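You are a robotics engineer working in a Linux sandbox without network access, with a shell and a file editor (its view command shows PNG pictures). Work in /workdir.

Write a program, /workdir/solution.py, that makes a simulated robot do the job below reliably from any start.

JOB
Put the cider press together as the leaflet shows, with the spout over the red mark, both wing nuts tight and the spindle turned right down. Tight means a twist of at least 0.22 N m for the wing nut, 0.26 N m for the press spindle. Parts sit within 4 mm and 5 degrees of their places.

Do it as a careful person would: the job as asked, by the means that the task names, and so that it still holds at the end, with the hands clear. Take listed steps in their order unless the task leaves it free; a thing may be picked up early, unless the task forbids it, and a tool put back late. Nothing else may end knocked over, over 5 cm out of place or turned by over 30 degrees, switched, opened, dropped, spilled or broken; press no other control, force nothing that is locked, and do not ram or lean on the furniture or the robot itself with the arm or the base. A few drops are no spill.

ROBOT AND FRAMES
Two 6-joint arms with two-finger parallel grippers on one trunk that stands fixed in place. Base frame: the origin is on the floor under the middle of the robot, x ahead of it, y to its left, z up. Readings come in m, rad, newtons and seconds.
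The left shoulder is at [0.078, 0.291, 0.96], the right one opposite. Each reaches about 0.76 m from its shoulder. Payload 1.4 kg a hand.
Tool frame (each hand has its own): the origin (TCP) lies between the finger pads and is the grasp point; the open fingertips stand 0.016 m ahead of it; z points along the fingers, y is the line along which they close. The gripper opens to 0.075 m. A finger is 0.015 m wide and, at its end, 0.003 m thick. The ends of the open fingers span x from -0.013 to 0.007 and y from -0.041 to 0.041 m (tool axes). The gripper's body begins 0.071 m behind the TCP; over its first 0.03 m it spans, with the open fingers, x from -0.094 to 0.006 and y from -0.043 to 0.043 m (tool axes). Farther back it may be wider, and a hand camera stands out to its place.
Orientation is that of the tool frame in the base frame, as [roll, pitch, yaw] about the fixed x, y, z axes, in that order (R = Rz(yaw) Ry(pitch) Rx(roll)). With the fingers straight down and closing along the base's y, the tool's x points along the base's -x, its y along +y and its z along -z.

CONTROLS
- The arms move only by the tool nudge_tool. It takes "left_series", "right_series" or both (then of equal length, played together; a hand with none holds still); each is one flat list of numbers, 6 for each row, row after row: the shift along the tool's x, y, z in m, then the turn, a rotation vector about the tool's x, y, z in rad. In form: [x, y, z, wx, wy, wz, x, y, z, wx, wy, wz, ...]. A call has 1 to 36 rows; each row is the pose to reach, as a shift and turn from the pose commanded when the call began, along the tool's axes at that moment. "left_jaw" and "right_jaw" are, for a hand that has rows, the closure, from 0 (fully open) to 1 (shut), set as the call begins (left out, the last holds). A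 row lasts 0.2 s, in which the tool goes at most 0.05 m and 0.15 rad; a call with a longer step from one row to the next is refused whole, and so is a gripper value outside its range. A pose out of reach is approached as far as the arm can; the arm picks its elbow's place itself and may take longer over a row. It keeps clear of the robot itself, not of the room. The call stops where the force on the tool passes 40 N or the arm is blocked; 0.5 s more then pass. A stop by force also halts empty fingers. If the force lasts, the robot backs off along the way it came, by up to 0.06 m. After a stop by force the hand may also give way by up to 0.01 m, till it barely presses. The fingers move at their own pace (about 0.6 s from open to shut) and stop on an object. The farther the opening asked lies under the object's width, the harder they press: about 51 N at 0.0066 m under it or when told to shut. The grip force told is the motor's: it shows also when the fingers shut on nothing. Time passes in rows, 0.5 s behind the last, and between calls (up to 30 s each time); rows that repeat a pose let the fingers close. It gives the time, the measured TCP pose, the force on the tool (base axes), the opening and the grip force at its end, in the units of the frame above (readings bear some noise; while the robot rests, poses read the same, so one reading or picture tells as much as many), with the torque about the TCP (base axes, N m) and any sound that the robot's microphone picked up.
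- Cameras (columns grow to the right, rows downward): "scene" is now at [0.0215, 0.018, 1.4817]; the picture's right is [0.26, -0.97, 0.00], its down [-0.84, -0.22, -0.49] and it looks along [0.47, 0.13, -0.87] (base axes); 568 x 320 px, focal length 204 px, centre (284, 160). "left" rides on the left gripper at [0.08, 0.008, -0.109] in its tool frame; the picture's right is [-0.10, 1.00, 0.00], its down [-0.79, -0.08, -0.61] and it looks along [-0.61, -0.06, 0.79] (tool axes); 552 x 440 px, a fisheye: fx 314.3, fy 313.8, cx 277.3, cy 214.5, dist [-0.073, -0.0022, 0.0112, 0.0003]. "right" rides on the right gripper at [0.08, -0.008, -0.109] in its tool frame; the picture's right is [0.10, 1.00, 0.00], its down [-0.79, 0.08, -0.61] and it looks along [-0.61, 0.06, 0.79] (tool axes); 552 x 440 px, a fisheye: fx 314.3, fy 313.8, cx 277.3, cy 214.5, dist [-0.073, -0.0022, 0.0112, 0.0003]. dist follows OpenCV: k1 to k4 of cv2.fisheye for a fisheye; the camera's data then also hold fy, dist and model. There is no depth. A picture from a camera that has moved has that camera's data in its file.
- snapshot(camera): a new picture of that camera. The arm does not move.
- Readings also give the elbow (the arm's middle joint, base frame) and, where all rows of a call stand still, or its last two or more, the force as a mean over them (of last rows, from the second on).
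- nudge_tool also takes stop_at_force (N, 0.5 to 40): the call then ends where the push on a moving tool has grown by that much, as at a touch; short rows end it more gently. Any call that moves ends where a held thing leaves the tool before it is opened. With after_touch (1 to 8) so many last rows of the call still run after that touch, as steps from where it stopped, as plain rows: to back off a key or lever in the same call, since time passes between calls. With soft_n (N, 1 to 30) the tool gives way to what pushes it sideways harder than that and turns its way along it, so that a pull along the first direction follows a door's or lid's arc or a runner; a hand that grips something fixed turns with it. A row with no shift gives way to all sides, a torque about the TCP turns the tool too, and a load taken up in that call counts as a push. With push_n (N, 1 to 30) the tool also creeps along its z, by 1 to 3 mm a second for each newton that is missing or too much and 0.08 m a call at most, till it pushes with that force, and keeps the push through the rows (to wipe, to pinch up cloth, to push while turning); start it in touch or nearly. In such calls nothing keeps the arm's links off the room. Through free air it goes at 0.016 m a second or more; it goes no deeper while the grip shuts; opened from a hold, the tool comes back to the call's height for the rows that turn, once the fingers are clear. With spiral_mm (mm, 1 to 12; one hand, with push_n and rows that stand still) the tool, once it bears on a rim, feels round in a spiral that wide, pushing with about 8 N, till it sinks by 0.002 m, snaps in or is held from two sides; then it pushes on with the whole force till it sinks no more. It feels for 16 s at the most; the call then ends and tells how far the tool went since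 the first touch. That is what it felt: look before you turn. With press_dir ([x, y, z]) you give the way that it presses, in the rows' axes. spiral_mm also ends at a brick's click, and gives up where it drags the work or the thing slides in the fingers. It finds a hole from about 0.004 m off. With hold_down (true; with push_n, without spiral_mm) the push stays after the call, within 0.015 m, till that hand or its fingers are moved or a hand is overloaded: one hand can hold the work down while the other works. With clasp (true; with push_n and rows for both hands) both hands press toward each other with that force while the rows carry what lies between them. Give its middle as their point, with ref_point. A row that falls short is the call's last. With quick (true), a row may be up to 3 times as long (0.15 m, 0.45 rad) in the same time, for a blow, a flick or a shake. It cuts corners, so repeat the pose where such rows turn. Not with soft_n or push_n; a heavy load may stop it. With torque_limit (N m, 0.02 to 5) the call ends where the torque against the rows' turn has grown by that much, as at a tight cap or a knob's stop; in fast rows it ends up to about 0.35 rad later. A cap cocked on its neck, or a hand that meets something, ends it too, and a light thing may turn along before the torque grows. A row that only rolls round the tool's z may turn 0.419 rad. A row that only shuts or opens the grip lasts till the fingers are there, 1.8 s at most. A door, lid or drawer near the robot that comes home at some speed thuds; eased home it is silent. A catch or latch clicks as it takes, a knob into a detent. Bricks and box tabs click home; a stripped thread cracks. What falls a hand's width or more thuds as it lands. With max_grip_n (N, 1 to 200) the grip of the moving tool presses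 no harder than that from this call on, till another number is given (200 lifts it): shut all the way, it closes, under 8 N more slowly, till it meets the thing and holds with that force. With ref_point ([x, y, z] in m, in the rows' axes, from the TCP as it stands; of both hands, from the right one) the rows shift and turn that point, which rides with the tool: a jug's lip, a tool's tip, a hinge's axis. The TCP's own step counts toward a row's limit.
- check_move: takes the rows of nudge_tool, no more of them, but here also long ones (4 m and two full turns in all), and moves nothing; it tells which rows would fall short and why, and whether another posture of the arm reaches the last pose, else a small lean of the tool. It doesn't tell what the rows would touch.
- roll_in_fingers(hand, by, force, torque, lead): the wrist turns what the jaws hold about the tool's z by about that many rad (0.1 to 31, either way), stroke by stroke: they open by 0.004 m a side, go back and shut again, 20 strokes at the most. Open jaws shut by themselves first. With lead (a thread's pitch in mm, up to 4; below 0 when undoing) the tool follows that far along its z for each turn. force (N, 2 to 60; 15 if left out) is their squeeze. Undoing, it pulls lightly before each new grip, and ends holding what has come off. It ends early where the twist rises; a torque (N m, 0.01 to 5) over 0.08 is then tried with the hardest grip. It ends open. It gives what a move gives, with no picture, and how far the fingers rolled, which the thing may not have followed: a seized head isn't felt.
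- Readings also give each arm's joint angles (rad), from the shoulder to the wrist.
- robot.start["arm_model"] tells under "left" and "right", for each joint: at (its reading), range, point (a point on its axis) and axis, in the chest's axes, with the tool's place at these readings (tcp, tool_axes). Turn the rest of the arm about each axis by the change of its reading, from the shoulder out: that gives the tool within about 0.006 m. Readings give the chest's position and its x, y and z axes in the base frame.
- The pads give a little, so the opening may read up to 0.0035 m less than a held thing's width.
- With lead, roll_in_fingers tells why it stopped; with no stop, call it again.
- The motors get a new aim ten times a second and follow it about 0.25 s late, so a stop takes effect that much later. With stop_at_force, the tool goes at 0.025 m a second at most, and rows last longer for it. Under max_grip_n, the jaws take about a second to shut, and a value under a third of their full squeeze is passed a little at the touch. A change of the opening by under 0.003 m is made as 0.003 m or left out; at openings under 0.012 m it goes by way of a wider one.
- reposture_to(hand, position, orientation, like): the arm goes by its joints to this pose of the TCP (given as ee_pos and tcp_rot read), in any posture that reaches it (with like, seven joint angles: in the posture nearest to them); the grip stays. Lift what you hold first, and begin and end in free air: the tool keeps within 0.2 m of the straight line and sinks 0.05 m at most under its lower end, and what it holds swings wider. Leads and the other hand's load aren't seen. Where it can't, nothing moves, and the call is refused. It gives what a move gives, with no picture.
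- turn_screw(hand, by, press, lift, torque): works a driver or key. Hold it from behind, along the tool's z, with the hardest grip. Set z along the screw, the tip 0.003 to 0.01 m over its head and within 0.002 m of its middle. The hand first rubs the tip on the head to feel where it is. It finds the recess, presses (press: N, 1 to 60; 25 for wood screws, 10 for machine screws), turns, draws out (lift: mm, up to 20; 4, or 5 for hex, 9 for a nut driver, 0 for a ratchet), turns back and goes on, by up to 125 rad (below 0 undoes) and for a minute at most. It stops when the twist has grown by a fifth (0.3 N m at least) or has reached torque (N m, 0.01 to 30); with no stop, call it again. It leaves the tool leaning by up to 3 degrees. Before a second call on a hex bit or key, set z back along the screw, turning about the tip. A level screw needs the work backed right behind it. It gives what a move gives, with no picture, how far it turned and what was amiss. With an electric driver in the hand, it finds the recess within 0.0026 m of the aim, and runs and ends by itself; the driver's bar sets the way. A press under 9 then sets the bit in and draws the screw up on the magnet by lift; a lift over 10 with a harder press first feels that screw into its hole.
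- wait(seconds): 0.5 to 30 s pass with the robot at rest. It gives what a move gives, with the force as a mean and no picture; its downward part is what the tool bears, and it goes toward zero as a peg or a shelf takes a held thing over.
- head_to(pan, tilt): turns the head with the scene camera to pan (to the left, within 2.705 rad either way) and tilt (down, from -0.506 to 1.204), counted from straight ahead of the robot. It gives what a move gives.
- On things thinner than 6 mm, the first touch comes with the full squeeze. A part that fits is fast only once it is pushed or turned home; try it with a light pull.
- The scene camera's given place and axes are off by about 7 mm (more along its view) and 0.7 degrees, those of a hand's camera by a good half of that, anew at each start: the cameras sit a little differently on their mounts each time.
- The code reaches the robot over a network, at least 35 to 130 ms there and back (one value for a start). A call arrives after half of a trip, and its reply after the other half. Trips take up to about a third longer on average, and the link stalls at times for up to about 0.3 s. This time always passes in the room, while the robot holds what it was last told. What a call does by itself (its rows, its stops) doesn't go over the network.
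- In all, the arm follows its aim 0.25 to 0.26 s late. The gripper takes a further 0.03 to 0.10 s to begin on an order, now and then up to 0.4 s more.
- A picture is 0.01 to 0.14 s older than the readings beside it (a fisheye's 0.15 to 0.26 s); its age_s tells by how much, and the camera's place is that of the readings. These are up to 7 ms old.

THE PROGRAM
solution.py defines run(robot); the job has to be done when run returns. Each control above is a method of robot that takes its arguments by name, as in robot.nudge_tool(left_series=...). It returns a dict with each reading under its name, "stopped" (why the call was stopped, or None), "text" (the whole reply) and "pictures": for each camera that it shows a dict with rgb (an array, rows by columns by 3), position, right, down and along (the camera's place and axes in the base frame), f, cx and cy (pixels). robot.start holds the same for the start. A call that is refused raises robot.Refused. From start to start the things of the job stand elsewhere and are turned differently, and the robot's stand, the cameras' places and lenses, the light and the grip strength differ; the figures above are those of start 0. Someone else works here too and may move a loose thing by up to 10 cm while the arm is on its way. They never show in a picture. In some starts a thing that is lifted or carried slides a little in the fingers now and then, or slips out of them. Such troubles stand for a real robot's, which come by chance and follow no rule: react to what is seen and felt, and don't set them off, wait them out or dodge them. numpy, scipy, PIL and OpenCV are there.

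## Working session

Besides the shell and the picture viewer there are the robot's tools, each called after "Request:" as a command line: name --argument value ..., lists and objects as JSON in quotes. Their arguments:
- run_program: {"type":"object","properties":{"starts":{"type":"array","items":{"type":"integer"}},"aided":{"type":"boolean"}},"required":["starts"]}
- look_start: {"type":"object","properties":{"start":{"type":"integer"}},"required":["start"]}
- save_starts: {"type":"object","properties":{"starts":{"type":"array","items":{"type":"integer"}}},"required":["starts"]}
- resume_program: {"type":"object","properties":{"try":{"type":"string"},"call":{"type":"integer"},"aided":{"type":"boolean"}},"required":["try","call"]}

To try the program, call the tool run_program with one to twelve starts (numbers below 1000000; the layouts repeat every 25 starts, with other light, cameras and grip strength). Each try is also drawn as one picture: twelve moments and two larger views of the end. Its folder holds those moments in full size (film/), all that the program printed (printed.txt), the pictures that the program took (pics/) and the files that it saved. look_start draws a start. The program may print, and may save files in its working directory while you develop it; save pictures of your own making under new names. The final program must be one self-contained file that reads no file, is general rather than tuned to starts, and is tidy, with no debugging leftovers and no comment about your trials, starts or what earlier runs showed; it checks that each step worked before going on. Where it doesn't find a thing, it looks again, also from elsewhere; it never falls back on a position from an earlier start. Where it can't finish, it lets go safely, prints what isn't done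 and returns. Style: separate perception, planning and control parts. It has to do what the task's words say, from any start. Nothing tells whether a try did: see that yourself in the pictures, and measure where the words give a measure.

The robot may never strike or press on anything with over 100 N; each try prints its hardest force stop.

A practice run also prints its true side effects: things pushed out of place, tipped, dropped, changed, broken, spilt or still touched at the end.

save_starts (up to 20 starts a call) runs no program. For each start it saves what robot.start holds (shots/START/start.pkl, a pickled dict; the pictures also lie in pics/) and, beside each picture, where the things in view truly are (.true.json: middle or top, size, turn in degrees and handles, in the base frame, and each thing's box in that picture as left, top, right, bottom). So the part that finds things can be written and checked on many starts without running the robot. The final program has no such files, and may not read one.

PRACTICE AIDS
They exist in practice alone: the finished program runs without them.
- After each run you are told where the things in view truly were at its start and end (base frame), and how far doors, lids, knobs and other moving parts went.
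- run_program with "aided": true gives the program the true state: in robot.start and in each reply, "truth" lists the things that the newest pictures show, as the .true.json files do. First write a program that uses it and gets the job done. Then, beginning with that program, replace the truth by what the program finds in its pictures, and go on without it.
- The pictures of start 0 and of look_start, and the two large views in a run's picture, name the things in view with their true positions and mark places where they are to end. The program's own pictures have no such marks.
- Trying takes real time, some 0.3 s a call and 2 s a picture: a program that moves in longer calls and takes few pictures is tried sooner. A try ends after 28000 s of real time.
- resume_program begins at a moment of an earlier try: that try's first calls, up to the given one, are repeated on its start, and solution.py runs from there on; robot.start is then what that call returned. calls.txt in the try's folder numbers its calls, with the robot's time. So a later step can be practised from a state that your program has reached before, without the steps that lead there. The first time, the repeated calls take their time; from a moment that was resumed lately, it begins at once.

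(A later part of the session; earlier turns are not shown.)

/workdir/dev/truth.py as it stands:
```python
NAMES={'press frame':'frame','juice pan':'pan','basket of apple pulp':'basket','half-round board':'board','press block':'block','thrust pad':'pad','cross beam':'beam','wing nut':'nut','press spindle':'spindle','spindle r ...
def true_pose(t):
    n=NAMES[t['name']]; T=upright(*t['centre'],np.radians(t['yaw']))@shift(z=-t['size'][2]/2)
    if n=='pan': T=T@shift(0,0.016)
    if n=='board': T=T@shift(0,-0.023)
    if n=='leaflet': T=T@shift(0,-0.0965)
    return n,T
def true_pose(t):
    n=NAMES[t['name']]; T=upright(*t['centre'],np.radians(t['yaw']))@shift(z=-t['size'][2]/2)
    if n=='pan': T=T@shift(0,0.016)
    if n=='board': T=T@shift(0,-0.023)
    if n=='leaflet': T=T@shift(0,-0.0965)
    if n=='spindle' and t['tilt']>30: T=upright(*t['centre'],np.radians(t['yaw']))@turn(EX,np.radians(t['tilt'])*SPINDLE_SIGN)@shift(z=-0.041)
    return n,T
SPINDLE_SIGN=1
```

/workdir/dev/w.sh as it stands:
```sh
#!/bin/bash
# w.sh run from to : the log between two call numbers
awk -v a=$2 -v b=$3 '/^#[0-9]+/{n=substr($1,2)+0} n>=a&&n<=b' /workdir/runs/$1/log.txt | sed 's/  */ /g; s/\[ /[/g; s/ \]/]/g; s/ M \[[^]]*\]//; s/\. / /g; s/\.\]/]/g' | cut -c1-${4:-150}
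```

```bash
cd /workdir && cat src/40_control.py; ./dev/w.sh 030_start165 0 45 170
```

```text
# ======================================================================== control

class Hand:
    """One arm with its gripper and camera. Poses are true ones, unless they are called readings or aims."""

    def __init__(self, robot, world, side):
        self.robot, self.world, self.side = robot, world, side
        self.arm = world.arms[side]
        self._read(robot.start)
        self.aim = self.reading
        self.field = Picture(robot.start["pictures"][side])     # later marks what the camera sees past the open fingers
        self.nominal_mount = inv(self.reading) @ self.field.given

    @property
    def tool(self):
        return self.world.tool(self.side)

    @property
    def joints(self):
        return self.world.joints[self.side]

    def _read(self, reply):
        def value(name):
            return np.array(reply[f"{self.side}_{name}"], float)

        self.reply = reply
        self.reading = pose(Rotation.from_euler("xyz", value("tcp_rot")).as_matrix(), value("ee_pos"))
        self.force, self.moment, self.opening = value("force"), value("moment"), float(value("gripper_width"))
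        self.world.arm_moved(self.side, self.arm.ideal_joints(self.reading)[0], self.opening)

    def readings_for(self, T):
        q, margin = self.arm.joints(T)
        if np.min(margin) < 0:
            raise Trouble(f"a pose is out of the {self.side} arm's reach")
        return self.arm.chain(q)[-1]

    def send(self, aims, opening=None, **options):
        """Runs through the aims, one a row. Returns why the robot stopped, or None."""
        if opening is not None:
            options[f"{self.side}_jaw"] = float(np.clip(1 - opening / OPEN, 0, 1))
        for first in range(0, len(aims), 36):
            part = np.asarray(aims[first:first + 36])
            options[f"{self.side}_series"] = to_twist(inv(self.aim) @ part).ravel().tolist()
            try:
                self._read(self.robot.nudge_tool(**options))
            except self.robot.Refused as refusal:
                raise Trouble(f"a move was refused: {refusal}") from None
            distance, angle = gap(part[-1], self.reading)
            astray = distance > 0.025 or angle > 0.3
            self.aim = self.reading if self.reply["stopped"] or astray else part[-1]
            load = self.world.load(self.side)
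            if load and ("left the tool" in (self.reply["stopped"] or "") or self.opening < load.width - 0.008):
                self.world.put(load, self.world.place_of(load))
                raise Trouble(f"the {load.kind} slipped out of the fingers", load)
            if self.reply["stopped"] or astray:
                return self.reply["stopped"] or "the arm fell short"
        return None

    def paced(self, aims, speed, rests=1):
        """Picks rows from closely spaced aims: at most that many m a row, with a gentle start and end."""
        aims = np.concatenate([self.aim[None], aims])
        distance, angle = gap(aims[:-1], aims[1:])
        progress = np.r_[0, np.cumsum(np.maximum(distance / speed, angle / min(4 * speed, 0.12)))]
        count = int(np.ceil(progress[-1])) + (progress[-1] > 0.4) or 1
        steps = np.minimum(np.minimum(np.arange(count), np.arange(count)[::-1]) + 1, 2)
        rows = []
        for at in np.cumsum(steps) / steps.sum() * progress[-1]:
            i = min(np.searchsorted(progress, at, "right"), len(aims) - 1)
            rows.append(between(aims[i - 1], aims[i], min(1, (at - progress[i - 1]) / (progress[i] - progress[i - 1] + 1e-12))))
        return rows + [aims[-1]] * rests

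    def travel(self, path, speed=0.04, opening=None):
        """Goes through closely spaced joint angles in free air."""
        stopped = self.send(self.paced(self.arm.chain(path)[-1], speed), opening)
        if stopped:
            raise Trouble(f"the {self.side} arm was stopped on its way: {stopped}")
        self.trim()

    def trim(self):
        """In free air, what the reading is off the aim is partly sag or drift; this takes it into account."""
        self.aim = between(self.aim, self.reading, 0.6)

    def follow(self, poses, speed, **options):
        """Goes through closely spaced poses. Returns why the robot stopped, or None."""
        return self.send(self.paced(self.readings_for(poses), speed), **options)

    def slide(self, T, speed=0.01, **options):
        """Goes straight to a pose. Returns why the robot stopped, or None."""
        aims = between(self.aim, self.readings_for(T), np.linspace(0, 1, 11)[1:])
        return self.send(self.paced(aims, speed), **options)

    def glide(self, T, speed=0.015, tolerance=np.inf, about=(0, 0, 0)):
        """Goes straight to a pose through free air, and corrects until a point of the tool is near enough."""
        for _ in range(3):
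            stopped = self.slide(T, speed)
            miss = norm(apply(self.tool, about) - apply(T, about))
            if stopped or min(miss, gap(self.tool, T)[0]) > tolerance + 0.005:
                raise Trouble(f"the {self.side} hand met something")
            self.trim()
            if miss < tolerance:
                break

    def grip(self, opening):
        self.send([self.aim], opening)

    def relax(self):
        """Stops pressing on what the held thing touches, so that the hand doesn't jump when it opens."""
        self.send([self.reading] * 2)

    def back_off(self, *ways):
        """Goes by the first of these shifts that is within reach, or by as much of it as is."""
        for share, way in itertools.product((1, 0.6, 0.3), ways):
            T = pose(p=share * way) @ self.tool
            if self.arm.joints(T)[1] > 0.01:
                self.slide(T, 0.012)
                return self.trim()

    def look(self):
        picture = Picture(self.robot.snapshot(camera=self.side)["pictures"][self.side])
        self.reading = picture.given @ inv(self.nominal_mount)
        self.world.arm_moved(self.side, self.arm.ideal_joints(self.reading)[0], self.opening)
        return picture

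    def learn_mount(self, pictures):
        mount = self.world.mounts[self.side] = find_mount(self.side, self.nominal_mount, [self.field] + pictures)
        self.field.leave_out(gripper_shape(OPEN), mount, 0.0015)
        self.field.usable = cv2.erode(self.field.usable.astype(np.uint8), np.ones((35, 35))) > 0
#1 2s l n5 [-0.4 0.5 -70.5] [1.5 -7.7 15.6] {'jaw': 0.0} F [1 0 -1] w 75.0 
#2 4s r n7 [0.2 -0.6 -71.6] [1.4 -7.9 27.8] {'jaw': 0.0} F [0 0 -2] w 75.0 
#4 7s l n12 [172.6 237.1 -44.9] [-12.2 -4.4 -65.8] {'jaw': 0.0} F [2 2 3] w 75.0 
#7 9s r n6 [18.8 -100.4 -22.7] [4.2 -4.9 23.1] {'jaw': 0.0} F [-2 1 -3] w 75.0 
 see#11 pla0.79 0.0s
> search #11 scene fLpbbrbb.... [3 1 149] (7s)
#12 24s r n22 [380.2 525.7 -27.1] [-22.6 21.8 -4.6] {'jaw': 0.0} F [-6 -7 -3] w 75.0 
 see#13 fra0.65 lea0.89 bas0.63 bea0.89 res0.85 boa0.81 boa0.68 0.3s
> search #13 right FLpBbRbB.s.. [32 13 110] (5s)
#14 32s r n10 [-172.7 -201 -138.8] [-1.7 9.1 18.3] {'jaw': 0.0} F [5 0 2] w 75.0 
 see#15 fra0.66 lea0.61 bea0.84 res0.84 boa0.75 boa0.60 spi0.38 0.2s
> search #15 right FLpBBRBBbs.nn [32 -17 115] (3s)
#16 41s r n28 [-20.6 56.5 41.1] [53.5 -4.3 -165.6] {'jaw': 0.0} F [4 1 2] w 75.0 
 see#17 fra0.60 lea0.57 bea0.85 res0.79 boa0.71 boa0.74 blo0.84 nut0.62 nut0.70 0.1s
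> search #17 right FLpBBRBBBspNN [42 -21 111] (2s)
#18 49s r n25 [298 270.7 -116.2] [0.1 25.9 152.7] {'jaw': 0.0} F [0 -1 -2] w 75.0 
#19 52s l n10 [-43.7 -297.8 44.5] [24.4 25 -27.9] {'jaw': 0.0} F [-3 -1 0] w 75.0 
 see#20 fra0.68 lea0.93 pan0.53 bas0.60 res0.84 spi0.46 0.3s
> search #20 left FLpBBRBBBSpNN [41 33 113] 
#21 61s l n33 [379.8 -30 167] [-6.5 16.5 -152.5] {'jaw': 0.0} F [3 -2 0] w 75.0 
 see#22 lea0.94 bea0.96 boa0.70 boa0.80 blo0.84 pad0.71 nut0.50 nut0.52 0.3s
> search #22 left FLpBBRBBBSPNN [47 4 109] 
#23 67s l n24 [285.8 -330.3 -340.9] [-32.7 75.9 -123.8] {'jaw': 0.0} F [4 0 1] w 75.0 
 see#24 fra0.69 lea0.85 pan0.67 bas0.56 spi0.50 0.2s
> search #24 left FLPBBRBBBSPNN [21 41 107] 
== saved survey24 call 24
> survey done at 67s real 126 cpu 22 
> transfer pan l w3 lean 8 final True 
#25 74s l n12 [-20.6 -145.3 187.4] [7.2 26.5 -57.5] {'jaw': 0.75} F [-5 -3 1] w 19.2 
 see#26 pan0.55 bas0.58 0.6s
#27 76s l n4 [-0.2 1.5 18.9] [0.1 0.3 -0.2] F [3 1 0] w 19.2 
#28 78s l n5 [0.2 0.5 20.2] [0.2 0.1 0.1] F [-3 -1 20] w 19.0 
PRINT Trying again: the left hand met something.
#29 79s l n1 [0 0 0] [0 0 0] {'jaw': 0.75} F [-3 -1 20] w 19.0 
#30 81s l n6 [1.6 -1.9 -47.4] [0.5 0.7 -0.1] F [-4 -2 -1] w 19.2 
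> transfer pan l w3 lean 15 final True 
#31 83s l n6 [-31.5 152.9 3.1] [2.8 -8.3 15.3] {'jaw': 0.75} F [3 3 -1] w 19.2 
 see#32 pan0.54 bas0.65 0.5s
#33 85s l n4 [-1.4 -0.9 19.4] [0.3 -0.3 0.7] F [1 -1 3] w 19.2 
#34 86s l n5 [0.1 0.6 21] [-0.1 0.1 0.1] F [-3 -2 2] w 19.2 
 see#35 pan0.49 bas0.60 0.9s
#36 89s l n2 [-0.5 0.3 0.9] [0.1 -0 -0.3] F [-2 -4 1] w 19.2 
#37 90s l n1 [0 0 0] [0 0 0] {'jaw': 1.0} F [2 0 1] w 3.4 
#38 91s l n6 [-7.7 -1.4 -28.9] [0.1 -0.1 0.1] F [0 -1 -7] w 3.4 
 see#39 pan*0.50(3.0mm,2.6) bas0.56 1.5s
#40 108s l n32 [226.6 -225.9 -70] [-2.5 1.5 -8.2] F [5 -1 -4] w 3.4 
 see#41 fra0.55 pan*0.50(1.8mm,0.3) spi0.71 0.6s
#42 110s l n5 [1.2 -1.1 11.5] [0.3 -0.3 -0.1] F [0 0 -1] w 3.4 
#43 111s l n2 [0.2 -1.4 0.2] [0.2 0 -0.2] F [-5 1 -2] w 3.4 
#44 112s l n2 [0.1 -0.7 0.2] [0.2 0 -0.2] F [2 -1 -4] w 3.4 
 see#45 fra0.51 pan*0.50(0.2mm,0.1) spi0.66 0.3s
```

```bash
cd /workdir && python dev/o.py 0.9 3 30_165:11,20,24,26,41,45 && cat dev/hooks.py dev/full.py dev/lib.py dev/o.py
```

```text
# ---- dev hooks: logging, overlays, state dumps
import pickle, os, time, traceback
np.set_printoptions(precision=1, suppress=True, linewidth=200)
exec(open('/workdir/dev/truth.py').read())
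LOGF = open('log.txt', 'w', buffering=1)
_print = print
def log(*a): _print(*a, file=LOGF)
def print(*a):
    log('PRINT', *a)
    if not str(a[0]).startswith('Trying'): _print(str(a[0])[:150])
T0 = time.time()
def overlay(pic, items, scale=2):
    im = np.clip(255 * (pic.rgb[:, :, ::-1] / 255.) ** 0.75, 0, 255).astype(np.uint8)
    im = cv2.resize(im, None, fx=scale, fy=scale, interpolation=cv2.INTER_CUBIC)
    for i, (shape, M) in enumerate(items):
        o = Outline(pic, shape, M, items[:i] + items[i + 1:])
        if not len(o): continue
        px, n, off, w = o.match(M, 1.5)
        for p, ww in zip((px + 0.5) * scale - 0.5, w):
            u, v = int(round(p[0])), int(round(p[1]))
            im[max(v - 1, 0):v + 1, max(u - 1, 0):u + 1] = (0, 255, 0) if ww > 0.3 else (255, 0, 255)
    return im
SEEN = {}
class Spy:
    def __init__(s, robot, n=0): s.r = robot; s.start = robot.start; s.Refused = robot.Refused; s.n = n; s.truth = None; s.t = 0; s.verbose = False
    def __getattr__(s, name):
        def call(**k):
            r = getattr(s.r, name)(**k); s.n += 1; s.t = r.get('time', s.t)
            if name == 'snapshot': s.truth = r.get('truth'); s.last = r; SEEN.update({(t['name'], tuple(np.round(t['centre'], 2))): t for t in s.truth or [] if t['name'] in NAMES})
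            side = 'left' if 'left_series' in k or k.get('hand') == 'left' else 'right'
            if name in ('nudge_tool', 'roll_in_fingers'):
                rows = np.array(k.get(side + '_series', [0] * 6)).reshape(-1, 6)
                o = {a.replace(side + '_', ''): (round(b, 2) if isinstance(b, float) else b) for a, b in k.items() if 'series' not in a and a != 'press_dir'}
                extra = [l for l in r['text'].split('\n') if not l.startswith(('left', 'right', 'time', 'chest', 'head'))]
                log(f"#{s.n} {s.t:.0f}s {side[0]} n{len(rows)}", rows[-1, :3] * 1e3, rows[-1, 3:] / DEG, o or '', 'F', np.array(r[side + '_force']).round().astype(int), 'M', r[side + '_moment'], 'w', round(r[side + '_gripper_width'] * 1e3, 1), (r['stopped'] or '')[:60], r.get('sound') or '', [e[:80] for e in extra if not e.startswith('stopped')] or '')
            if s.verbose and name != 'snapshot': log('   TEXT', r['text'][:0], {k: v for k, v in r.items() if not k.startswith(('left_', 'right_', 'chest', 'head', 'time', 'text', 'pictures', 'truth')) and v})
            return r
        return call
os.makedirs('ov', exist_ok=True); os.makedirs('state', exist_ok=True)
SPY = None
def dump_world(W): return dict(faults={s: a.faults for s, a in W.arms.items()}, mounts=W.mounts, joints=W.joints, openings=W.openings, head=W.head_fault, cov=W.covariance.astype(np.float64), bodies=[{k: v for k, v in vars(b).items() if k != 'shape'} for b in W.bodies])
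def load_world(W, d):
    for s, a in W.arms.items(): a.faults = d['faults'][s]
    W.mounts, W.joints, W.openings, W.head_fault, W.covariance = d['mounts'], d['joints'], d['openings'], d['head'], np.pad(d['cov'], (0, len(W.covariance) - len(d['cov'])))
    for b, v in zip(W.bodies, d['bodies']): vars(b).update(v)
_observe = World.observe
def observe(W, name, picture, doubted=()):
    only = doubted
    before = {b: W.place_of(b) for b in W.known()}; t = time.process_time()
    pickle.dump((dump_world(W), name, [W.bodies.index(b) for b in only or []]), open(f'state/{SPY.n:03d}.pkl', 'wb'))
    _observe(W, name, picture, only)
    log(f'  see#{SPY.n}', ' '.join(f"{b.kind[:3]}{'*' * bool(b.hand)}{b.support:.2f}" + (f"({gap(before[b], W.place_of(b))[0] * 1e3:.1f}mm,{gap(before[b], W.place_of(b))[1] / DEG:.1f})" if b.hand or gap(before[b], W.place_of(b))[0] > 0.001 else '') for b in W.known() if b.support is not None), f'{time.process_time() - t:.1f}s')
    cv2.imwrite(f'ov/{SPY.n:03d}.jpg', overlay(picture, [(b.shape, M) for b, (M, _) in W.expected(name, picture).items()])[:700], [cv2.IMWRITE_JPEG_QUALITY, 88])
World.observe = observe
def truth_report(W, kinds):
    tr = SPY.truth or []
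    for t in tr:
        if NAMES.get(t['name']) in kinds and t['tilt'] < 30:
            n, T = true_pose(t); b = min(W.all(n), key=lambda b: gap(W.place_of(b), T)[0]); F = [true_pose(u)[1] for u in tr if u['name'] == 'press frame'] or [W['frame'].pose]
            log('  TRUE', n, 'in frame', (inv(F[0]) @ T)[:3, 3] * 1e3, round(yaw_of(inv(F[0]) @ T) / DEG), 'tilt', t['tilt'], 'est', (inv(W['frame'].pose) @ W.place_of(b))[:3, 3] * 1e3, round(yaw_of(inv(W['frame'].pose) @ W.place_of(b)) / DEG))
def save(A, tag):
    pickle.dump((dump_world(A.world), {s: {k: v.usable if k == 'field' else v for k, v in vars(h).items() if k in ('aim', 'reading', 'nominal_mount', 'opening', 'force', 'moment', 'field')} for s, h in A.hands.items()}, A.world.ground, SPY.n, getattr(A, 'extra', None)), open(f'state/{tag}.pkl', 'wb'))
    log('== saved', tag, 'call', SPY.n)
def restore(robot, path):
    global SPY
    w, hands, table, n, extra = pickle.load(open(path, 'rb'))
    SPY = Spy(robot, n); SPY.start = pickle.load(open('/workdir/shots/0/start.pkl', 'rb'))
    A = Assembly(SPY); load_world(A.world, w); A.world.ground = table; A.extra = extra
    for s, h in A.hands.items():
        h.field.usable = hands[s].pop('field', h.field.usable); vars(h).update(hands[s])
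    return A
def begin(robot):
    global SPY
    SPY = Spy(robot)
    return Assembly(SPY)
def rel(A, b):
    T = inv(A.world['frame'].pose) @ A.world.place_of(b); return f"{(T[:3, 3] * 1e3).round(1)} yaw {yaw_of(T) / DEG:.0f} tilt {tilt_of(T) / DEG:.1f}"
def true_rel(A, b):
    tr = [true_pose(t) for t in SPY.truth or [] if t['name'] in NAMES]; F = [T for n, T in tr if n == 'frame'] or [A.world['frame'].pose]
    mine = [T for n, T in tr if n == b.kind]
    if not mine or b.pose is None: return ''
    T = inv(F[0]) @ min(mine, key=lambda T: gap(T, A.world.place_of(b))[0]); return f"TRUE {(T[:3, 3] * 1e3).round().astype(int)} yaw {yaw_of(T) / DEG:.0f} tilt {tilt_of(T) / DEG:.0f}"
def traced(cls, name, show):
    f = getattr(cls, name)
    def g(s, *a, **k):
        t = time.process_time()
        try: r = f(s, *a, **k)
        except Trouble as e: log(f'!! {name}: {e}'); raise
        text = show(s, r, *a)
        if text: log(f'> {name}', text, f'({time.process_time() - t:.0f}s)' if cls is not Assembly and time.process_time() - t > 1.5 else '')
        return r
    setattr(cls, name, g)
def gtext(side, g, T=np.eye(4)): return f'{side[0]} w{g.width * 1e3:.0f} lean {180 - tilt_of(T @ g.pose) / DEG:.0f}'
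traced(Planner, 'transfer', lambda s, r, b, *a: b.kind + ' ' + (gtext(r.side, r.grasp, b.pose) + f' final {r.final}' if r else 'NONE'))
traced(Planner, 'righting', lambda s, r, b: f'{b.kind} from {tilt_of(b.pose) / DEG:.0f} ' + (gtext(r.side, r.grasp, b.pose) + f' to {tilt_of(r.goal) / DEG:.0f}' if r else 'NONE'))
traced(Planner, 'stroke', lambda s, r, b, *a: gtext(r[0], r[1]) + f' run {r[2] / DEG:.0f}')
traced(Route, 'find', lambda s, r: '')
traced(Assembly, 'line_up', lambda s, r, h, b, *a: rel(s, b))
traced(Assembly, 'enters', lambda s, r, h, b, *a: f'{r} ' + rel(s, b))
traced(Assembly, 'let_go', lambda s, r, h, b, *a: f'{b.kind} ' + rel(s, b) + ' ' + true_rel(s, b))
traced(Assembly, 'see_screw', lambda s, r, h, b, *a: rel(s, b) + ' ' + true_rel(s, b))
traced(Assembly, 'twist', lambda s, r, h, b, *a: f'{r[0] / DEG:.0f} of {a[0] / DEG:.0f} limit {a[2]} firm {r[1]}')
traced(Assembly, 'keep_at', lambda s, r, task, b, *a: (save(s, f'fit{s.world.bodies.index(b)}'), f'{b.kind} done at {SPY.t:.0f}s real {time.time() - T0:.0f} cpu {time.process_time():.0f}')[1] if task == s.fit else '')
def htext(r, b):
    if not r: return b.kind + ' NONE'
    D = r.way[-1]; m = apply(b.pose, b.shape.middle)
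    return b.kind + ' ' + gtext(r.side, r.grasp, b.pose) + f" c{r.grasp.cost:.1f} {'hop' if r.way[1, 2, 3] > 0.01 else 'drag'} {(apply(D, m) - m) * 1e3} {yaw_of(D) / DEG:.1f}"
traced(Planner, 'haul', lambda s, r, b, *a: htext(r, b))
traced(Planner, 'handle', lambda s, r, b: b.kind + ' ' + (gtext(r[0], r[1], b.pose) if r else 'NONE'))
traced(Assembly, 'shift_home', lambda s, r, h, b: f'{b.kind} ' + rel(s, b) + ' ' + true_rel(s, b))
traced(Assembly, 'straighten', lambda s, r, b: f'{b.kind} {r} ' + rel(s, b) + ' ' + true_rel(s, b))
traced(Assembly, 'centred', lambda s, r, h, b, *a: f'{r} ' + rel(s, b))
traced(Planner, 'hemmed', lambda s, r, *a: 'yes' if r else '')
traced(Planner, 'barred', lambda s, r, b: b.kind if r else '')
traced(Assembly, 'haul', lambda s, r, b, h: f'{b.kind} ' + rel(s, b) + ' ' + true_rel(s, b))
traced(Assembly, 'screw_down', lambda s, r, b: f'{r}')
def codes(W): return ''.join('.' if b.pose is None else b.kind[0].upper() if b.sure else b.kind[0] for b in W.bodies[:-1])
traced(Finder, 'search', lambda s, r, n, p: f'#{SPY.n} {n} {codes(s.world)} {(p.pose[:3, 3] * 100).round().astype(int)}')
traced(Assembly, 'survey', lambda s, r, *a: (save(s, f'survey{SPY.n}'), f'done at {SPY.t:.0f}s real {time.time() - T0:.0f} cpu {time.process_time():.0f}')[1])


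def run(robot):
    try: begin(robot).build()
    except Exception: log(traceback.format_exc()); print(traceback.format_exc()[-150:])
    import resource; log('rss', resource.getrusage(0).ru_maxrss // 1024)
"""dev helpers: loads the production sources into this namespace"""
import glob,pickle,json,time,sys,os
for _f in sorted(glob.glob('/workdir/src/[0-9]*.py')): exec(compile(open(_f).read(),_f,'exec'))
exec(open('/workdir/dev/truth.py').read())
np.set_printoptions(precision=3,suppress=True,linewidth=170)
def overlay(pic,items,scale=2,crop=None):
    im=np.clip(255*(pic.rgb[:,:,::-1]/255.)**0.75,0,255).astype(np.uint8)
    im=cv2.resize(im,None,fx=scale,fy=scale,interpolation=cv2.INTER_CUBIC)
    for i,(shape,M) in enumerate(items):
        o=Outline(pic,shape,M,items[:i]+items[i+1:])
        if not len(o): continue
        px,n,off,w=o.match(M,1.5)
        for p,ww in zip((px+0.5)*scale-0.5,w):
            u,v=int(round(p[0])),int(round(p[1]))
            im[max(v-1,0):v+1,max(u-1,0):u+1]=(0,255,0) if ww>0.3 else (255,0,255)
    if crop is not None: im=im[int(crop[1]*scale):int(crop[3]*scale),int(crop[0]*scale):int(crop[2]*scale)]
    return im
def sheet(ims,cols,name='a.png'):
    h=max(i.shape[0] for i in ims); w=max(i.shape[1] for i in ims)
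    out=np.zeros((h*((len(ims)+cols-1)//cols),w*cols,3),np.uint8)
    for k,i in enumerate(ims): out[k//cols*h:k//cols*h+i.shape[0],k%cols*w:k%cols*w+i.shape[1]]=i
    cv2.imwrite('/workdir/view/'+name,out)
def read_tool(d,side): return pose(Rotation.from_euler('xyz',d[side+'_tcp_rot']).as_matrix(),d[side+'_ee_pos'])
def start_data(s): return pickle.load(open(f'/workdir/shots/{s%25}/start.pkl','rb'))
def start_truth(s):
    T={}
    for f in glob.glob(f'/workdir/shots/{s%25}/pics/*.true.json'):
        for t in json.load(open(f))['things']: T[t['name'],tuple(t['centre'])]=t
    return list(T.values())
def layout_world(f):
    W=World()
    for t in pickle.load(open(f,'rb')):
        n,T=true_pose(t); b=[b for b in W.all(n) if b.pose is None][0]; W.put(b,T,resting(0.001,0.01))
    for s,a in W.arms.items():
        T=shift(0.22,0.5*a.sign,1.06)@turn(EZ,0.9*a.sign)@turn(EY,np.pi-0.2); W.arm_moved(s,a.ideal_joints(T)[0],OPEN)
    return W
def load_world(W, d):
    for s, a in W.arms.items(): a.faults = d['faults'][s]
    W.mounts, W.joints, W.openings, W.head_fault, W.covariance = d['mounts'], d['joints'], d['openings'], d['head'], np.pad(d['cov'], (0, len(W.covariance) - len(d['cov'])))
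    for b, v in zip(W.bodies, d['bodies']): vars(b).update(v)
    return W
def state(run,n):
    return load_world(World(),pickle.load(open(f'/workdir/runs/{run}/state/{n:03d}.pkl' if isinstance(n,int) else f'/workdir/runs/{run}/state/{n}.pkl','rb'))[0])
def run_picture(run,n):
    """the picture of the snapshot with my call number n"""
    f=[f for f in glob.glob(f'/workdir/runs/{run}/pics/{n:03d}_*.json') if 'true' not in f][0]
    d=json.load(open(f)); d['rgb']=cv2.imread(f[:-5]+'.png')[:,:,::-1]
    return Picture(d)
def top_view(W,title='',s=650):
    im=np.full((int(0.85*s),int(1.15*s),3),255,np.uint8)
    def px(X): return np.stack([(0.65-X[...,1])*s,(0.9-X[...,0])*s],-1)
    for b in W.known():
        for p in px(apply(W.place_of(b),b.shape.samples[:,0])): cv2.circle(im,(int(p[0]),int(p[1])),0,(0,0,200) if b.kind=='spindle' else (0,0,0))
    for a in W.arms.values():
        c=px(a.base).astype(int); cv2.circle(im,tuple(c),4,(200,0,0),-1)
        for r in (0.4,0.6): cv2.circle(im,tuple(c),int(r*s),(220,200,200),1)
    cv2.line(im,(0,int(0.74*s)),(2000,int(0.74*s)),(0,150,0)); cv2.putText(im,title,(5,20),0,0.7,(0,0,255),2)
    return im
def truth_files(): return {int(f.split('start')[1].split('/')[0])%25:f for f in sorted(glob.glob('/workdir/runs/*/truth.pkl'))}
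"""o.py SCALE COLS run:n[,n..][@x0,y0,x1,y1] ..."""
import sys,cv2,glob,numpy as np
sc=float(sys.argv[1]); cols=int(sys.argv[2]); ims=[]
for a in sys.argv[3:]:
    run,rest=a.split(':'); ns,_,crop=rest.partition('@'); r,s=run.split('_')
    for n in ns.split(','):
        have=[int(f[-7:-4]) if f[-8]=='/' else int(f[-8:-4]) for f in glob.glob(f'/workdir/runs/{int(r):03d}_start{s}/ov/*.jpg')]; n=str(min(have,key=lambda h:abs(h-int(n)))); im=cv2.imread(f'/workdir/runs/{int(r):03d}_start{s}/ov/{int(n):03d}.jpg')
        if crop: x0,y0,x1,y1=map(int,crop.split(',')); im=im[y0:y1,x0:x1]
        im=cv2.resize(im,None,fx=sc,fy=sc,interpolation=cv2.INTER_AREA if sc<1 else cv2.INTER_CUBIC)
        cv2.putText(im,n,(5,20),0,0.7,(0,255,255),2); ims.append(im)
h=max(i.shape[0] for i in ims); w=max(i.shape[1] for i in ims)
out=np.zeros((h*((len(ims)+cols-1)//cols),w*cols,3),np.uint8)
for k,i in enumerate(ims): out[k//cols*h:k//cols*h+i.shape[0],k%cols*w:k%cols*w+i.shape[1]]=i
cv2.imwrite('/workdir/view/a.png',out)
```

View /workdir/view/a.png

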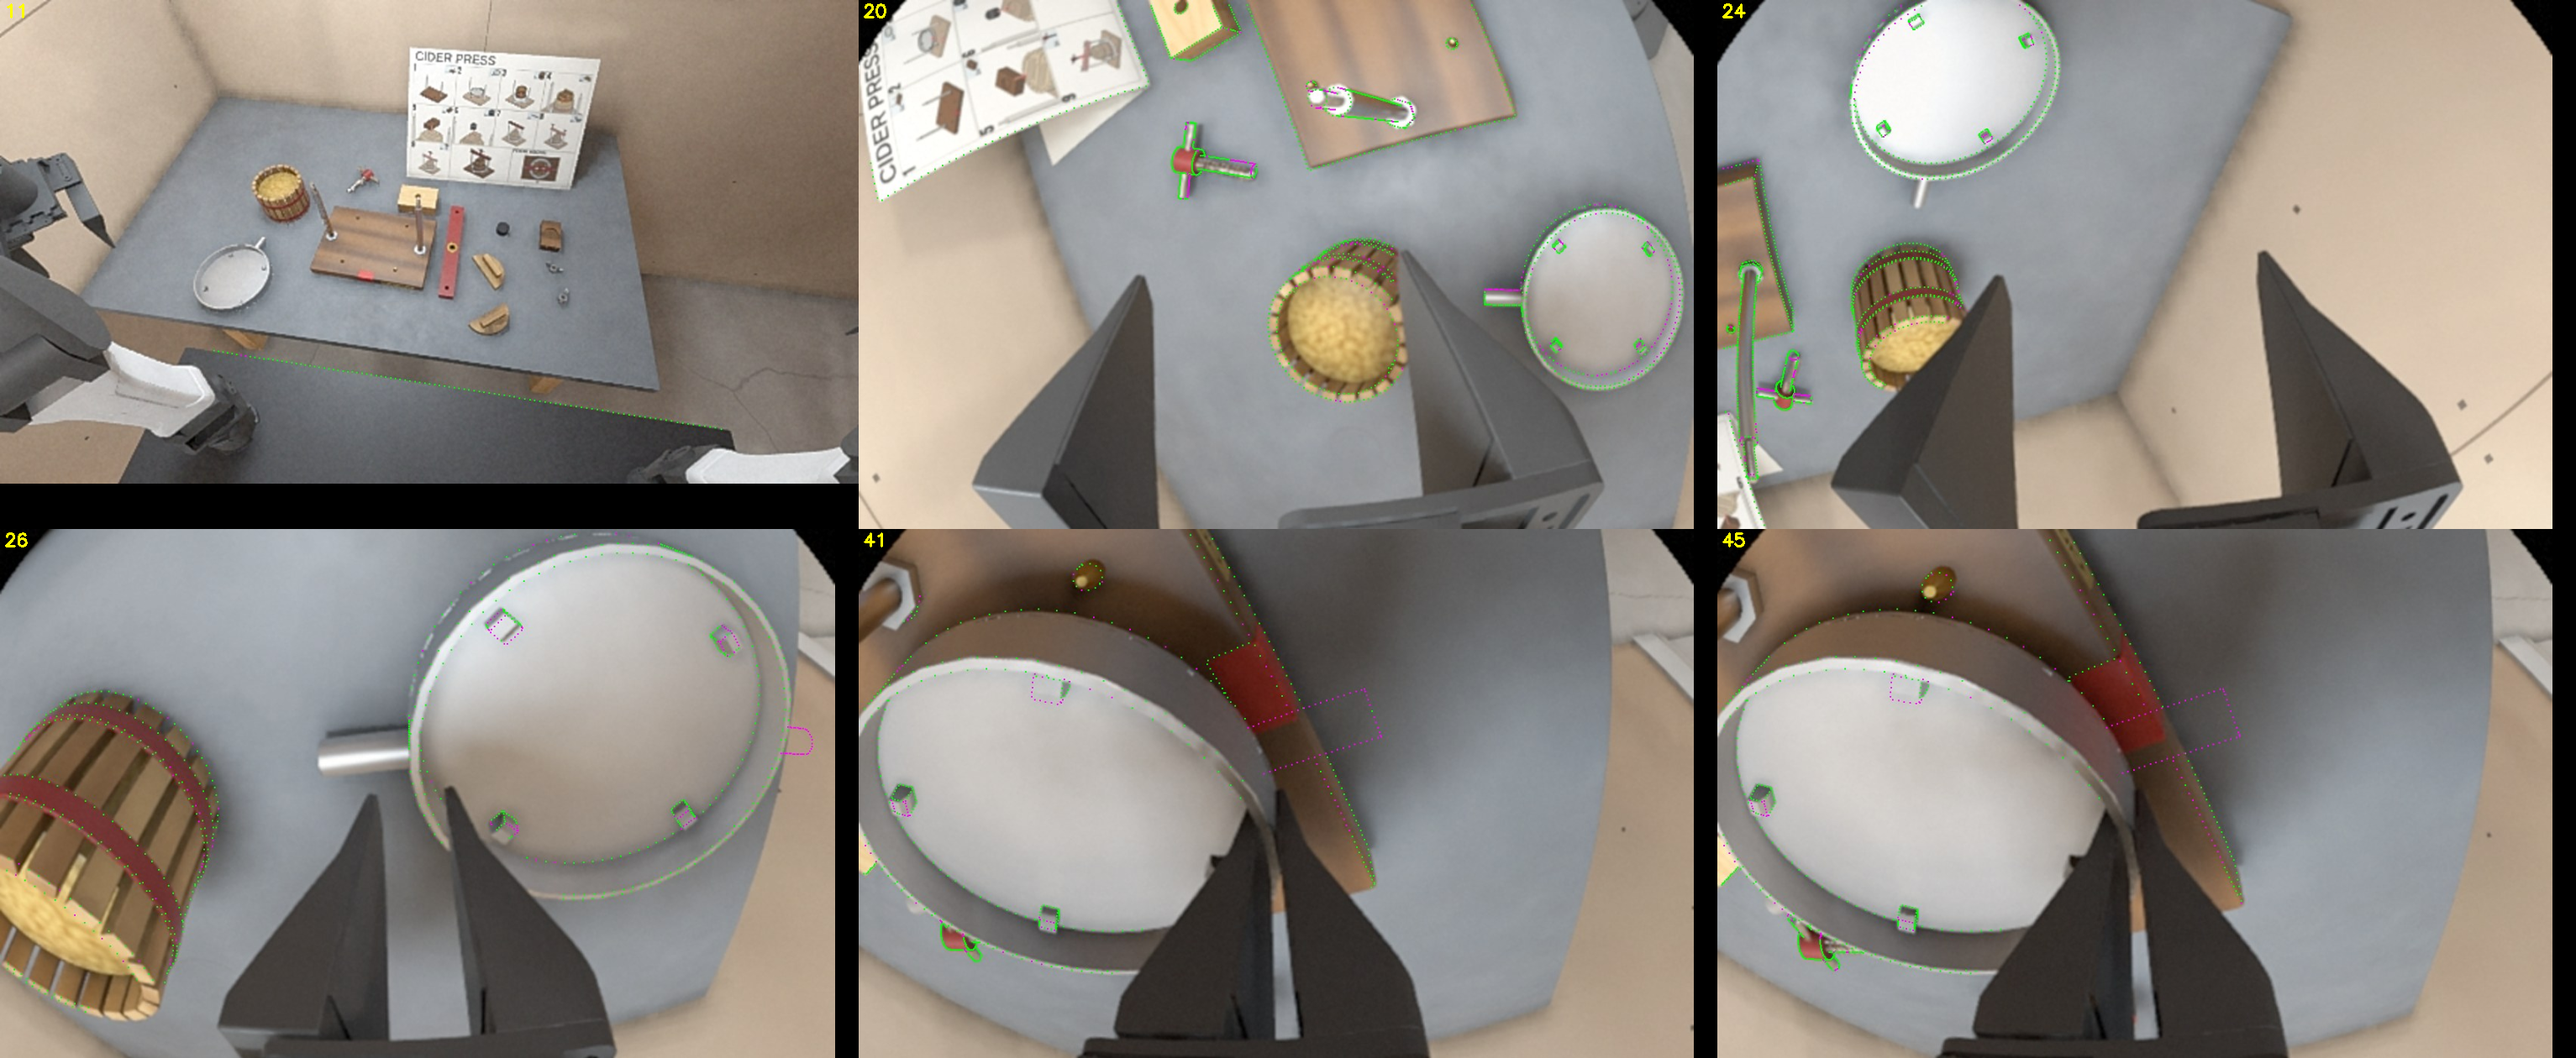

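```bash
cd /workdir && ./dev/w.sh 030_start155 575 640 190
```

```text
#575 1119s l n1 [0 0 0] [0 0 0] {'jaw': 0.25} F [-7 1 -3] w 55.8 
#576 1120s l n4 [-15.1 2.1 -15.5] [-0.2 0.6 0.3] F [-9 1 -3] w 55.8 
> stroke l w18 lean 40 run 110 
#577 1125s l n20 [-3.7 -6.5 12] [-73.1 3.1 -82.7] {'jaw': 0.55} F [0 1 2] w 33.8 
 see#578 fra0.72 lea0.87 bea0.81 res0.91 spi0.49 nut0.47(1.7mm,0.9) 0.2s
> see_screw [101.6 -0.3 201] yaw 175 tilt 0.2 TRUE [102 -1 200] yaw -4 tilt 0 
#579 1127s l n5 [13.7 -0.8 16.5] [0.3 -0.2 0.4] F [1 0 3] w 33.8 
#580 1128s l n2 [-0.4 0 -1] [0 -0.1 0.1] F [-2 1 0] w 33.8 
#581 1129s l n2 [-0.3 0.1 -0.9] [-0 -0.1 0.2] F [1 0 0] w 33.8 
#582 1130s l n1 [0 0 0] [0 0 0] {'jaw': 1.0} F [1 -1 0] w 15.9 
#583 1131s l n18 [-3.2 7.2 7.1] [68.5 0.4 83.3] {'torque_limit': 0.17} F [-4 5 1] w 15.6 stopped in row 3 (left hand): the torque grew by the amount 
> twist 7 of 108 limit 0.17 firm True 
#584 1132s l n1 [0 0 0] [0 0 0] {'jaw': 0.55} F [-2 1 -1] w 33.5 
#585 1133s l n4 [-14.3 -0.4 -14.7] [0 -0.1 -0.1] F [-1 2 -2] w 33.5 
> stroke l w18 lean 25 run 50 
#586 1135s l n6 [-0.7 2.2 1.5] [10.7 15 16.8] {'jaw': 0.55} F [5 -4 3] w 33.5 
 see#587 fra0.46 lea0.67 bea0.78 res0.86 spi0.33 nut0.58 0.3s
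> see_screw [101.5 0.1 201.4] yaw 166 tilt 0.1 TRUE [102 -1 200] yaw -13 tilt 0 
#588 1137s l n5 [10.2 1.1 18.1] [1.1 0.4 2.4] F [-6 4 -2] w 33.5 
#589 1138s l n2 [-0.9 -1.2 1] [0.2 -0.1 0.1] F [0 0 0] w 33.5 
#590 1139s l n2 [0.1 -0.3 0.6] [0.2 -0 0] F [-1 1 1] w 33.5 
#591 1140s l n1 [0 0 0] [0 0 0] {'jaw': 1.0} F [8 -4 5] w 16.8 
#592 1145s l n29 [0.1 4.1 2.5] [20.6 0.3 43.8] {'torque_limit': 0.4} F [-6 2 0] w 15.7 stopped in row 18 (left hand): the torque grew by the amount 
> twist 27 of 48 limit 0.4 firm True 
#593 1146s l n1 [0 0 0] [0 0 0] {'jaw': 0.55} F [0 0 -1] w 33.7 
#594 1148s l n4 [-9.6 -0.4 -17.6] [-0.1 0 0] F [-7 4 -4] w 33.7 
> screw_down True 
== saved fit12 call 594
> keep_at nut done at 1148s real 1418 cpu 155 
> straighten block True [1 0.3 134.3] yaw 179 tilt 0.1 TRUE [0 0 134] yaw 0 tilt 0 
> transfer spindle NONE 
> haul spindle l w9 lean 37 c2.5 drag [-12.8 127.3 0] 14.5 (3s)
#595 1159s l n31 [-11.5 123.4 206.3] [-5.3 -20.8 -94.1] {'jaw': 0.65} F [-2 0 -1] w 25.7 
 see#596 lea0.79 res0.92 spi0.39 0.3s
#597 1161s l n3 [0.9 5.3 9.1] [0.8 -0 0.2] F [-1 0 2] w 25.7 
#598 1162s l n5 [3.6 10.6 11.6] [-0.2 0 0] F [-4 1 2] w 25.7 
#599 1163s l n2 [-0 -0.6 1.1] [-0 -0 0.1] F [-9 2 2] w 25.7 
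#600 1164s l n2 [0.5 1.2 0.6] [-0.2 0 -0.1] F [-5 1 3] w 25.7 
 see#601 lea0.80 res0.90 spi0.32 0.8s
!! haul: the spindle isn't where it should be
PRINT Trying again: the spindle isn't where it should be.
#602 1166s l n1 [0 0 0] [0 0 0] {'jaw': 0.65} F [-4 1 3] w 25.7 
#603 1168s l n6 [-0.1 -3.9 -40.2] [0.1 -0 0] F [9 -2 -2] w 25.7 
> hemmed yes 
#604 1171s l n14 [-43.9 -164 -199.2] [10.4 -10.8 74.5] F [9 -3 4] w 25.7 
#605 1174s l n11 [176.9 48.8 -20.2] [-12.2 36.6 -45.3] {'jaw': 0.0} F [1 -1 1] w 74.7 
 see#606 fra0.03 lea0.90 bea0.12 res0.11 nut0.04 0.8s
> search #606 left FLPBBRBBB.PNN [45 15 103] (2s)
#607 1182s l n24 [-38.8 -57.4 -32] [-5.2 -1.3 148.7] {'jaw': 0.0} F [6 -2 2] w 74.7 
 see#608 fra0.20 lea0.93(4.2mm,0.8) pan0.28(3.7mm,0.2) bas0.46(14.4mm,0.3) bea0.13 res0.86(7.7mm,1.2) nut0.02 0.7s
> search #608 left FLPBBRBBBsPNN [61 21 109] (2s)
#609 1187s l n10 [24.8 136.1 84] [-47.9 -7.4 -2.2] {'jaw': 0.0} F [0 0 3] w 74.7 
 see#610 fra0.16 lea0.71(1.7mm,0.3) res0.77 spi0.42 0.4s
> search #610 left FLPBBRBBBsPNN [71 19 99] 
#611 1196s l n34 [-24.2 -25.4 -134.2] [37.1 -33.9 141.8] {'jaw': 0.0} F [0 0 -3] w 74.7 
 see#612 fra0.10 pan0.00 bas0.26 bea0.23 res0.78 spi0.29 0.6s
> search #612 left FLPBBRBBBsPNN [56 5 107] 
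#613 1202s l n18 [-392.3 220.6 -336] [-32.2 -8.1 48.4] {'jaw': 0.0} F [2 3 3] w 74.7 
#614 1208s r n29 [185 576.7 80.9] [31.2 42.2 167.9] {'jaw': 0.0} F [-7 -4 -1] w 74.5 
 see#615 fra0.19(1.7mm,0.0) pan0.22(1.3mm,0.0) bas0.44(3.8mm,0.1) res0.92(3.4mm,0.4) spi0.43(2.2mm,2.3) 0.8s
> search #615 right FLPBBRBBBsPNN [60 -10 102] 
#616 1213s r n16 [59.2 11.6 -60] [29.6 27.2 85.1] {'jaw': 0.0} F [-4 -2 -1] w 74.5 
 see#617 fra0.24 lea0.95(1.2mm,0.1) bea0.14 res0.86 spi0.47(1.0mm,1.0) nut0.14 0.5s
> search #617 right FLPBBRBBBSPNN [47 -13 102] 
== saved survey617 call 617
> survey done at 1213s real 1473 cpu 172 
> transfer spindle NONE 
> haul spindle l w9 lean 42 c2.8 hop [-82.6 144.4 0] 36.7 (3s)
#618 1222s r n19 [451.5 -181 -280.9] [10.9 35.2 84.6] {'jaw': 0.0} F [1 -2 1] w 74.5 
#619 1228s l n28 [126.3 -627.5 233.3] [53.4 -55.9 153.1] {'jaw': 0.64} F [-7 2 2] w 27.0 
 see#620 fra0.27 lea0.95(2.2mm,0.1) pan0.62 res0.82(2.0mm,0.1) spi0.48(4.5mm,6.6) 1.2s
#621 1230s l n3 [8.2 -3.6 6.2] [0 0.2 0.1] F [-14 2 2] w 27.0 
#622 1232s l n4 [7.5 -9.2 10.1] [-0.1 0.1 -0.1] F [0 0 1] w 27.0 
#623 1232s l n2 [0.7 -0.8 1.6] [0 -0 -0.1] F [-13 1 3] w 27.0 
 see#624 fra0.20 lea0.93 res0.78 spi0.49 1.2s
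#625 1235s l n2 [1.6 0.6 -1] [-0.1 -0 -0.1] F [-10 1 1] w 27.0 
#626 1236s l n1 [0 0 0] [0 0 0] {'jaw': 1.0} F [-2 0 1] w 8.8 
#627 1242s l n31 [45.7 -129.2 -138] [-14.7 20.7 -26.3] F [-1 -1 3] w 9.0 
#628 1243s l n2 [-0.6 -0.6 -1.3] [0.7 0.2 -0.3] F [0 0 1] w 9.0 
#629 1244s l n1 [0 0 0] [0 0 0] {'jaw': 0.64} F [-3 0 1] w 27.0 
#630 1246s l n5 [-12.9 18.7 -21] [0 0 -0] F [4 -1 -4] w 27.0 
 see#631 fra0.27 lea0.89 pan0.57(6.5mm,0.1) bas0.70 res0.82 spi0.27 1.9s
!! haul: the spindle isn't where it should be
PRINT Trying again: the spindle isn't where it should be.
> hemmed yes 
#632 1251s l n14 [-102.8 149 -176.2] [-9.8 17.9 -73.7] F [-5 0 -4] w 27.0 
#633 1255s l n16 [133.5 -21.2 116.2] [12.9 7.3 88.3] {'jaw': 0.0} F [6 -1 0] w 74.9 
 see#634 fra0.24 lea0.89 pan0.43(4.5mm,1.0) bas0.30 res0.81(1.0mm,0.0) 0.6s
> search #634 left FLPBBRBBB.PNN [50 32 98] (2s)
#635 1265s l n32 [12.3 31.1 -47.9] [4.7 -18.7 157.3] {'jaw': 0.0} F [-7 -1 -2] w 74.9 
 see#636 fra0.24 pan0.47(1.4mm,0.3) bas0.54(3.3mm,0.5) boa0.27(1.3mm,0.5) blo0.72(7.1mm,11.5) 0.6s
> search #636 left FLPBBRBBBsPNN [54 16 106] (2s)
#637 1269s l n9 [-58.5 24 34.1] [-2.8 -2.2 46.7] {'jaw': 0.0} F [-6 -2 -1] w 74.9 
 see#638 fra0.17 spi0.42 0.4s
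> search #638 left FLPBBRBBBsPNN [45 21 102] 
#639 1276s l n26 [-28.2 -212 5.9] [-25 -39.8 149.8] {'jaw': 0.0} F [-9 2 -1] w 74.9 
 see#640 fra0.30 pan0.45 bas0.36(1.1mm,0.0) spi0.36 0.4s
> search #640 left FLPBBRBBB.PNN [64 26 102] (2s)
```

```bash
cd /workdir && python dev/o.py 0.55 3 30_155:587,596,601,606,608,620 && ls runs/030_start155 runs/030_start155/film && sed -n '594,607p' runs/030_start155/calls.txt | cut -c1-200
```

```text
runs/030_start155:
calls.txt
film
film.png
log.txt
ov
pics
printed.txt
solution.py
state

runs/030_start155/film:
00_0s.png
01_62s.png
02_119s.png
03_205s.png
04_294s.png
05_451s.png
06_623s.png
07_920s.png
08_1074s.png
09_1335s.png
10_1564s.png
11_1892s.png
594 1147.7 s nudge_tool
595 1159.2 s nudge_tool
596 1159.2 s snapshot
597 1160.8 s nudge_tool
598 1162.3 s nudge_tool
599 1163.3 s nudge_tool
600 1164.2 s nudge_tool
601 1164.3 s snapshot
602 1165.8 s nudge_tool
603 1167.6 s nudge_tool
604 1171.2 s nudge_tool
605 1174.0 s nudge_tool
606 1174.0 s snapshot
607 1181.9 s nudge_tool
```

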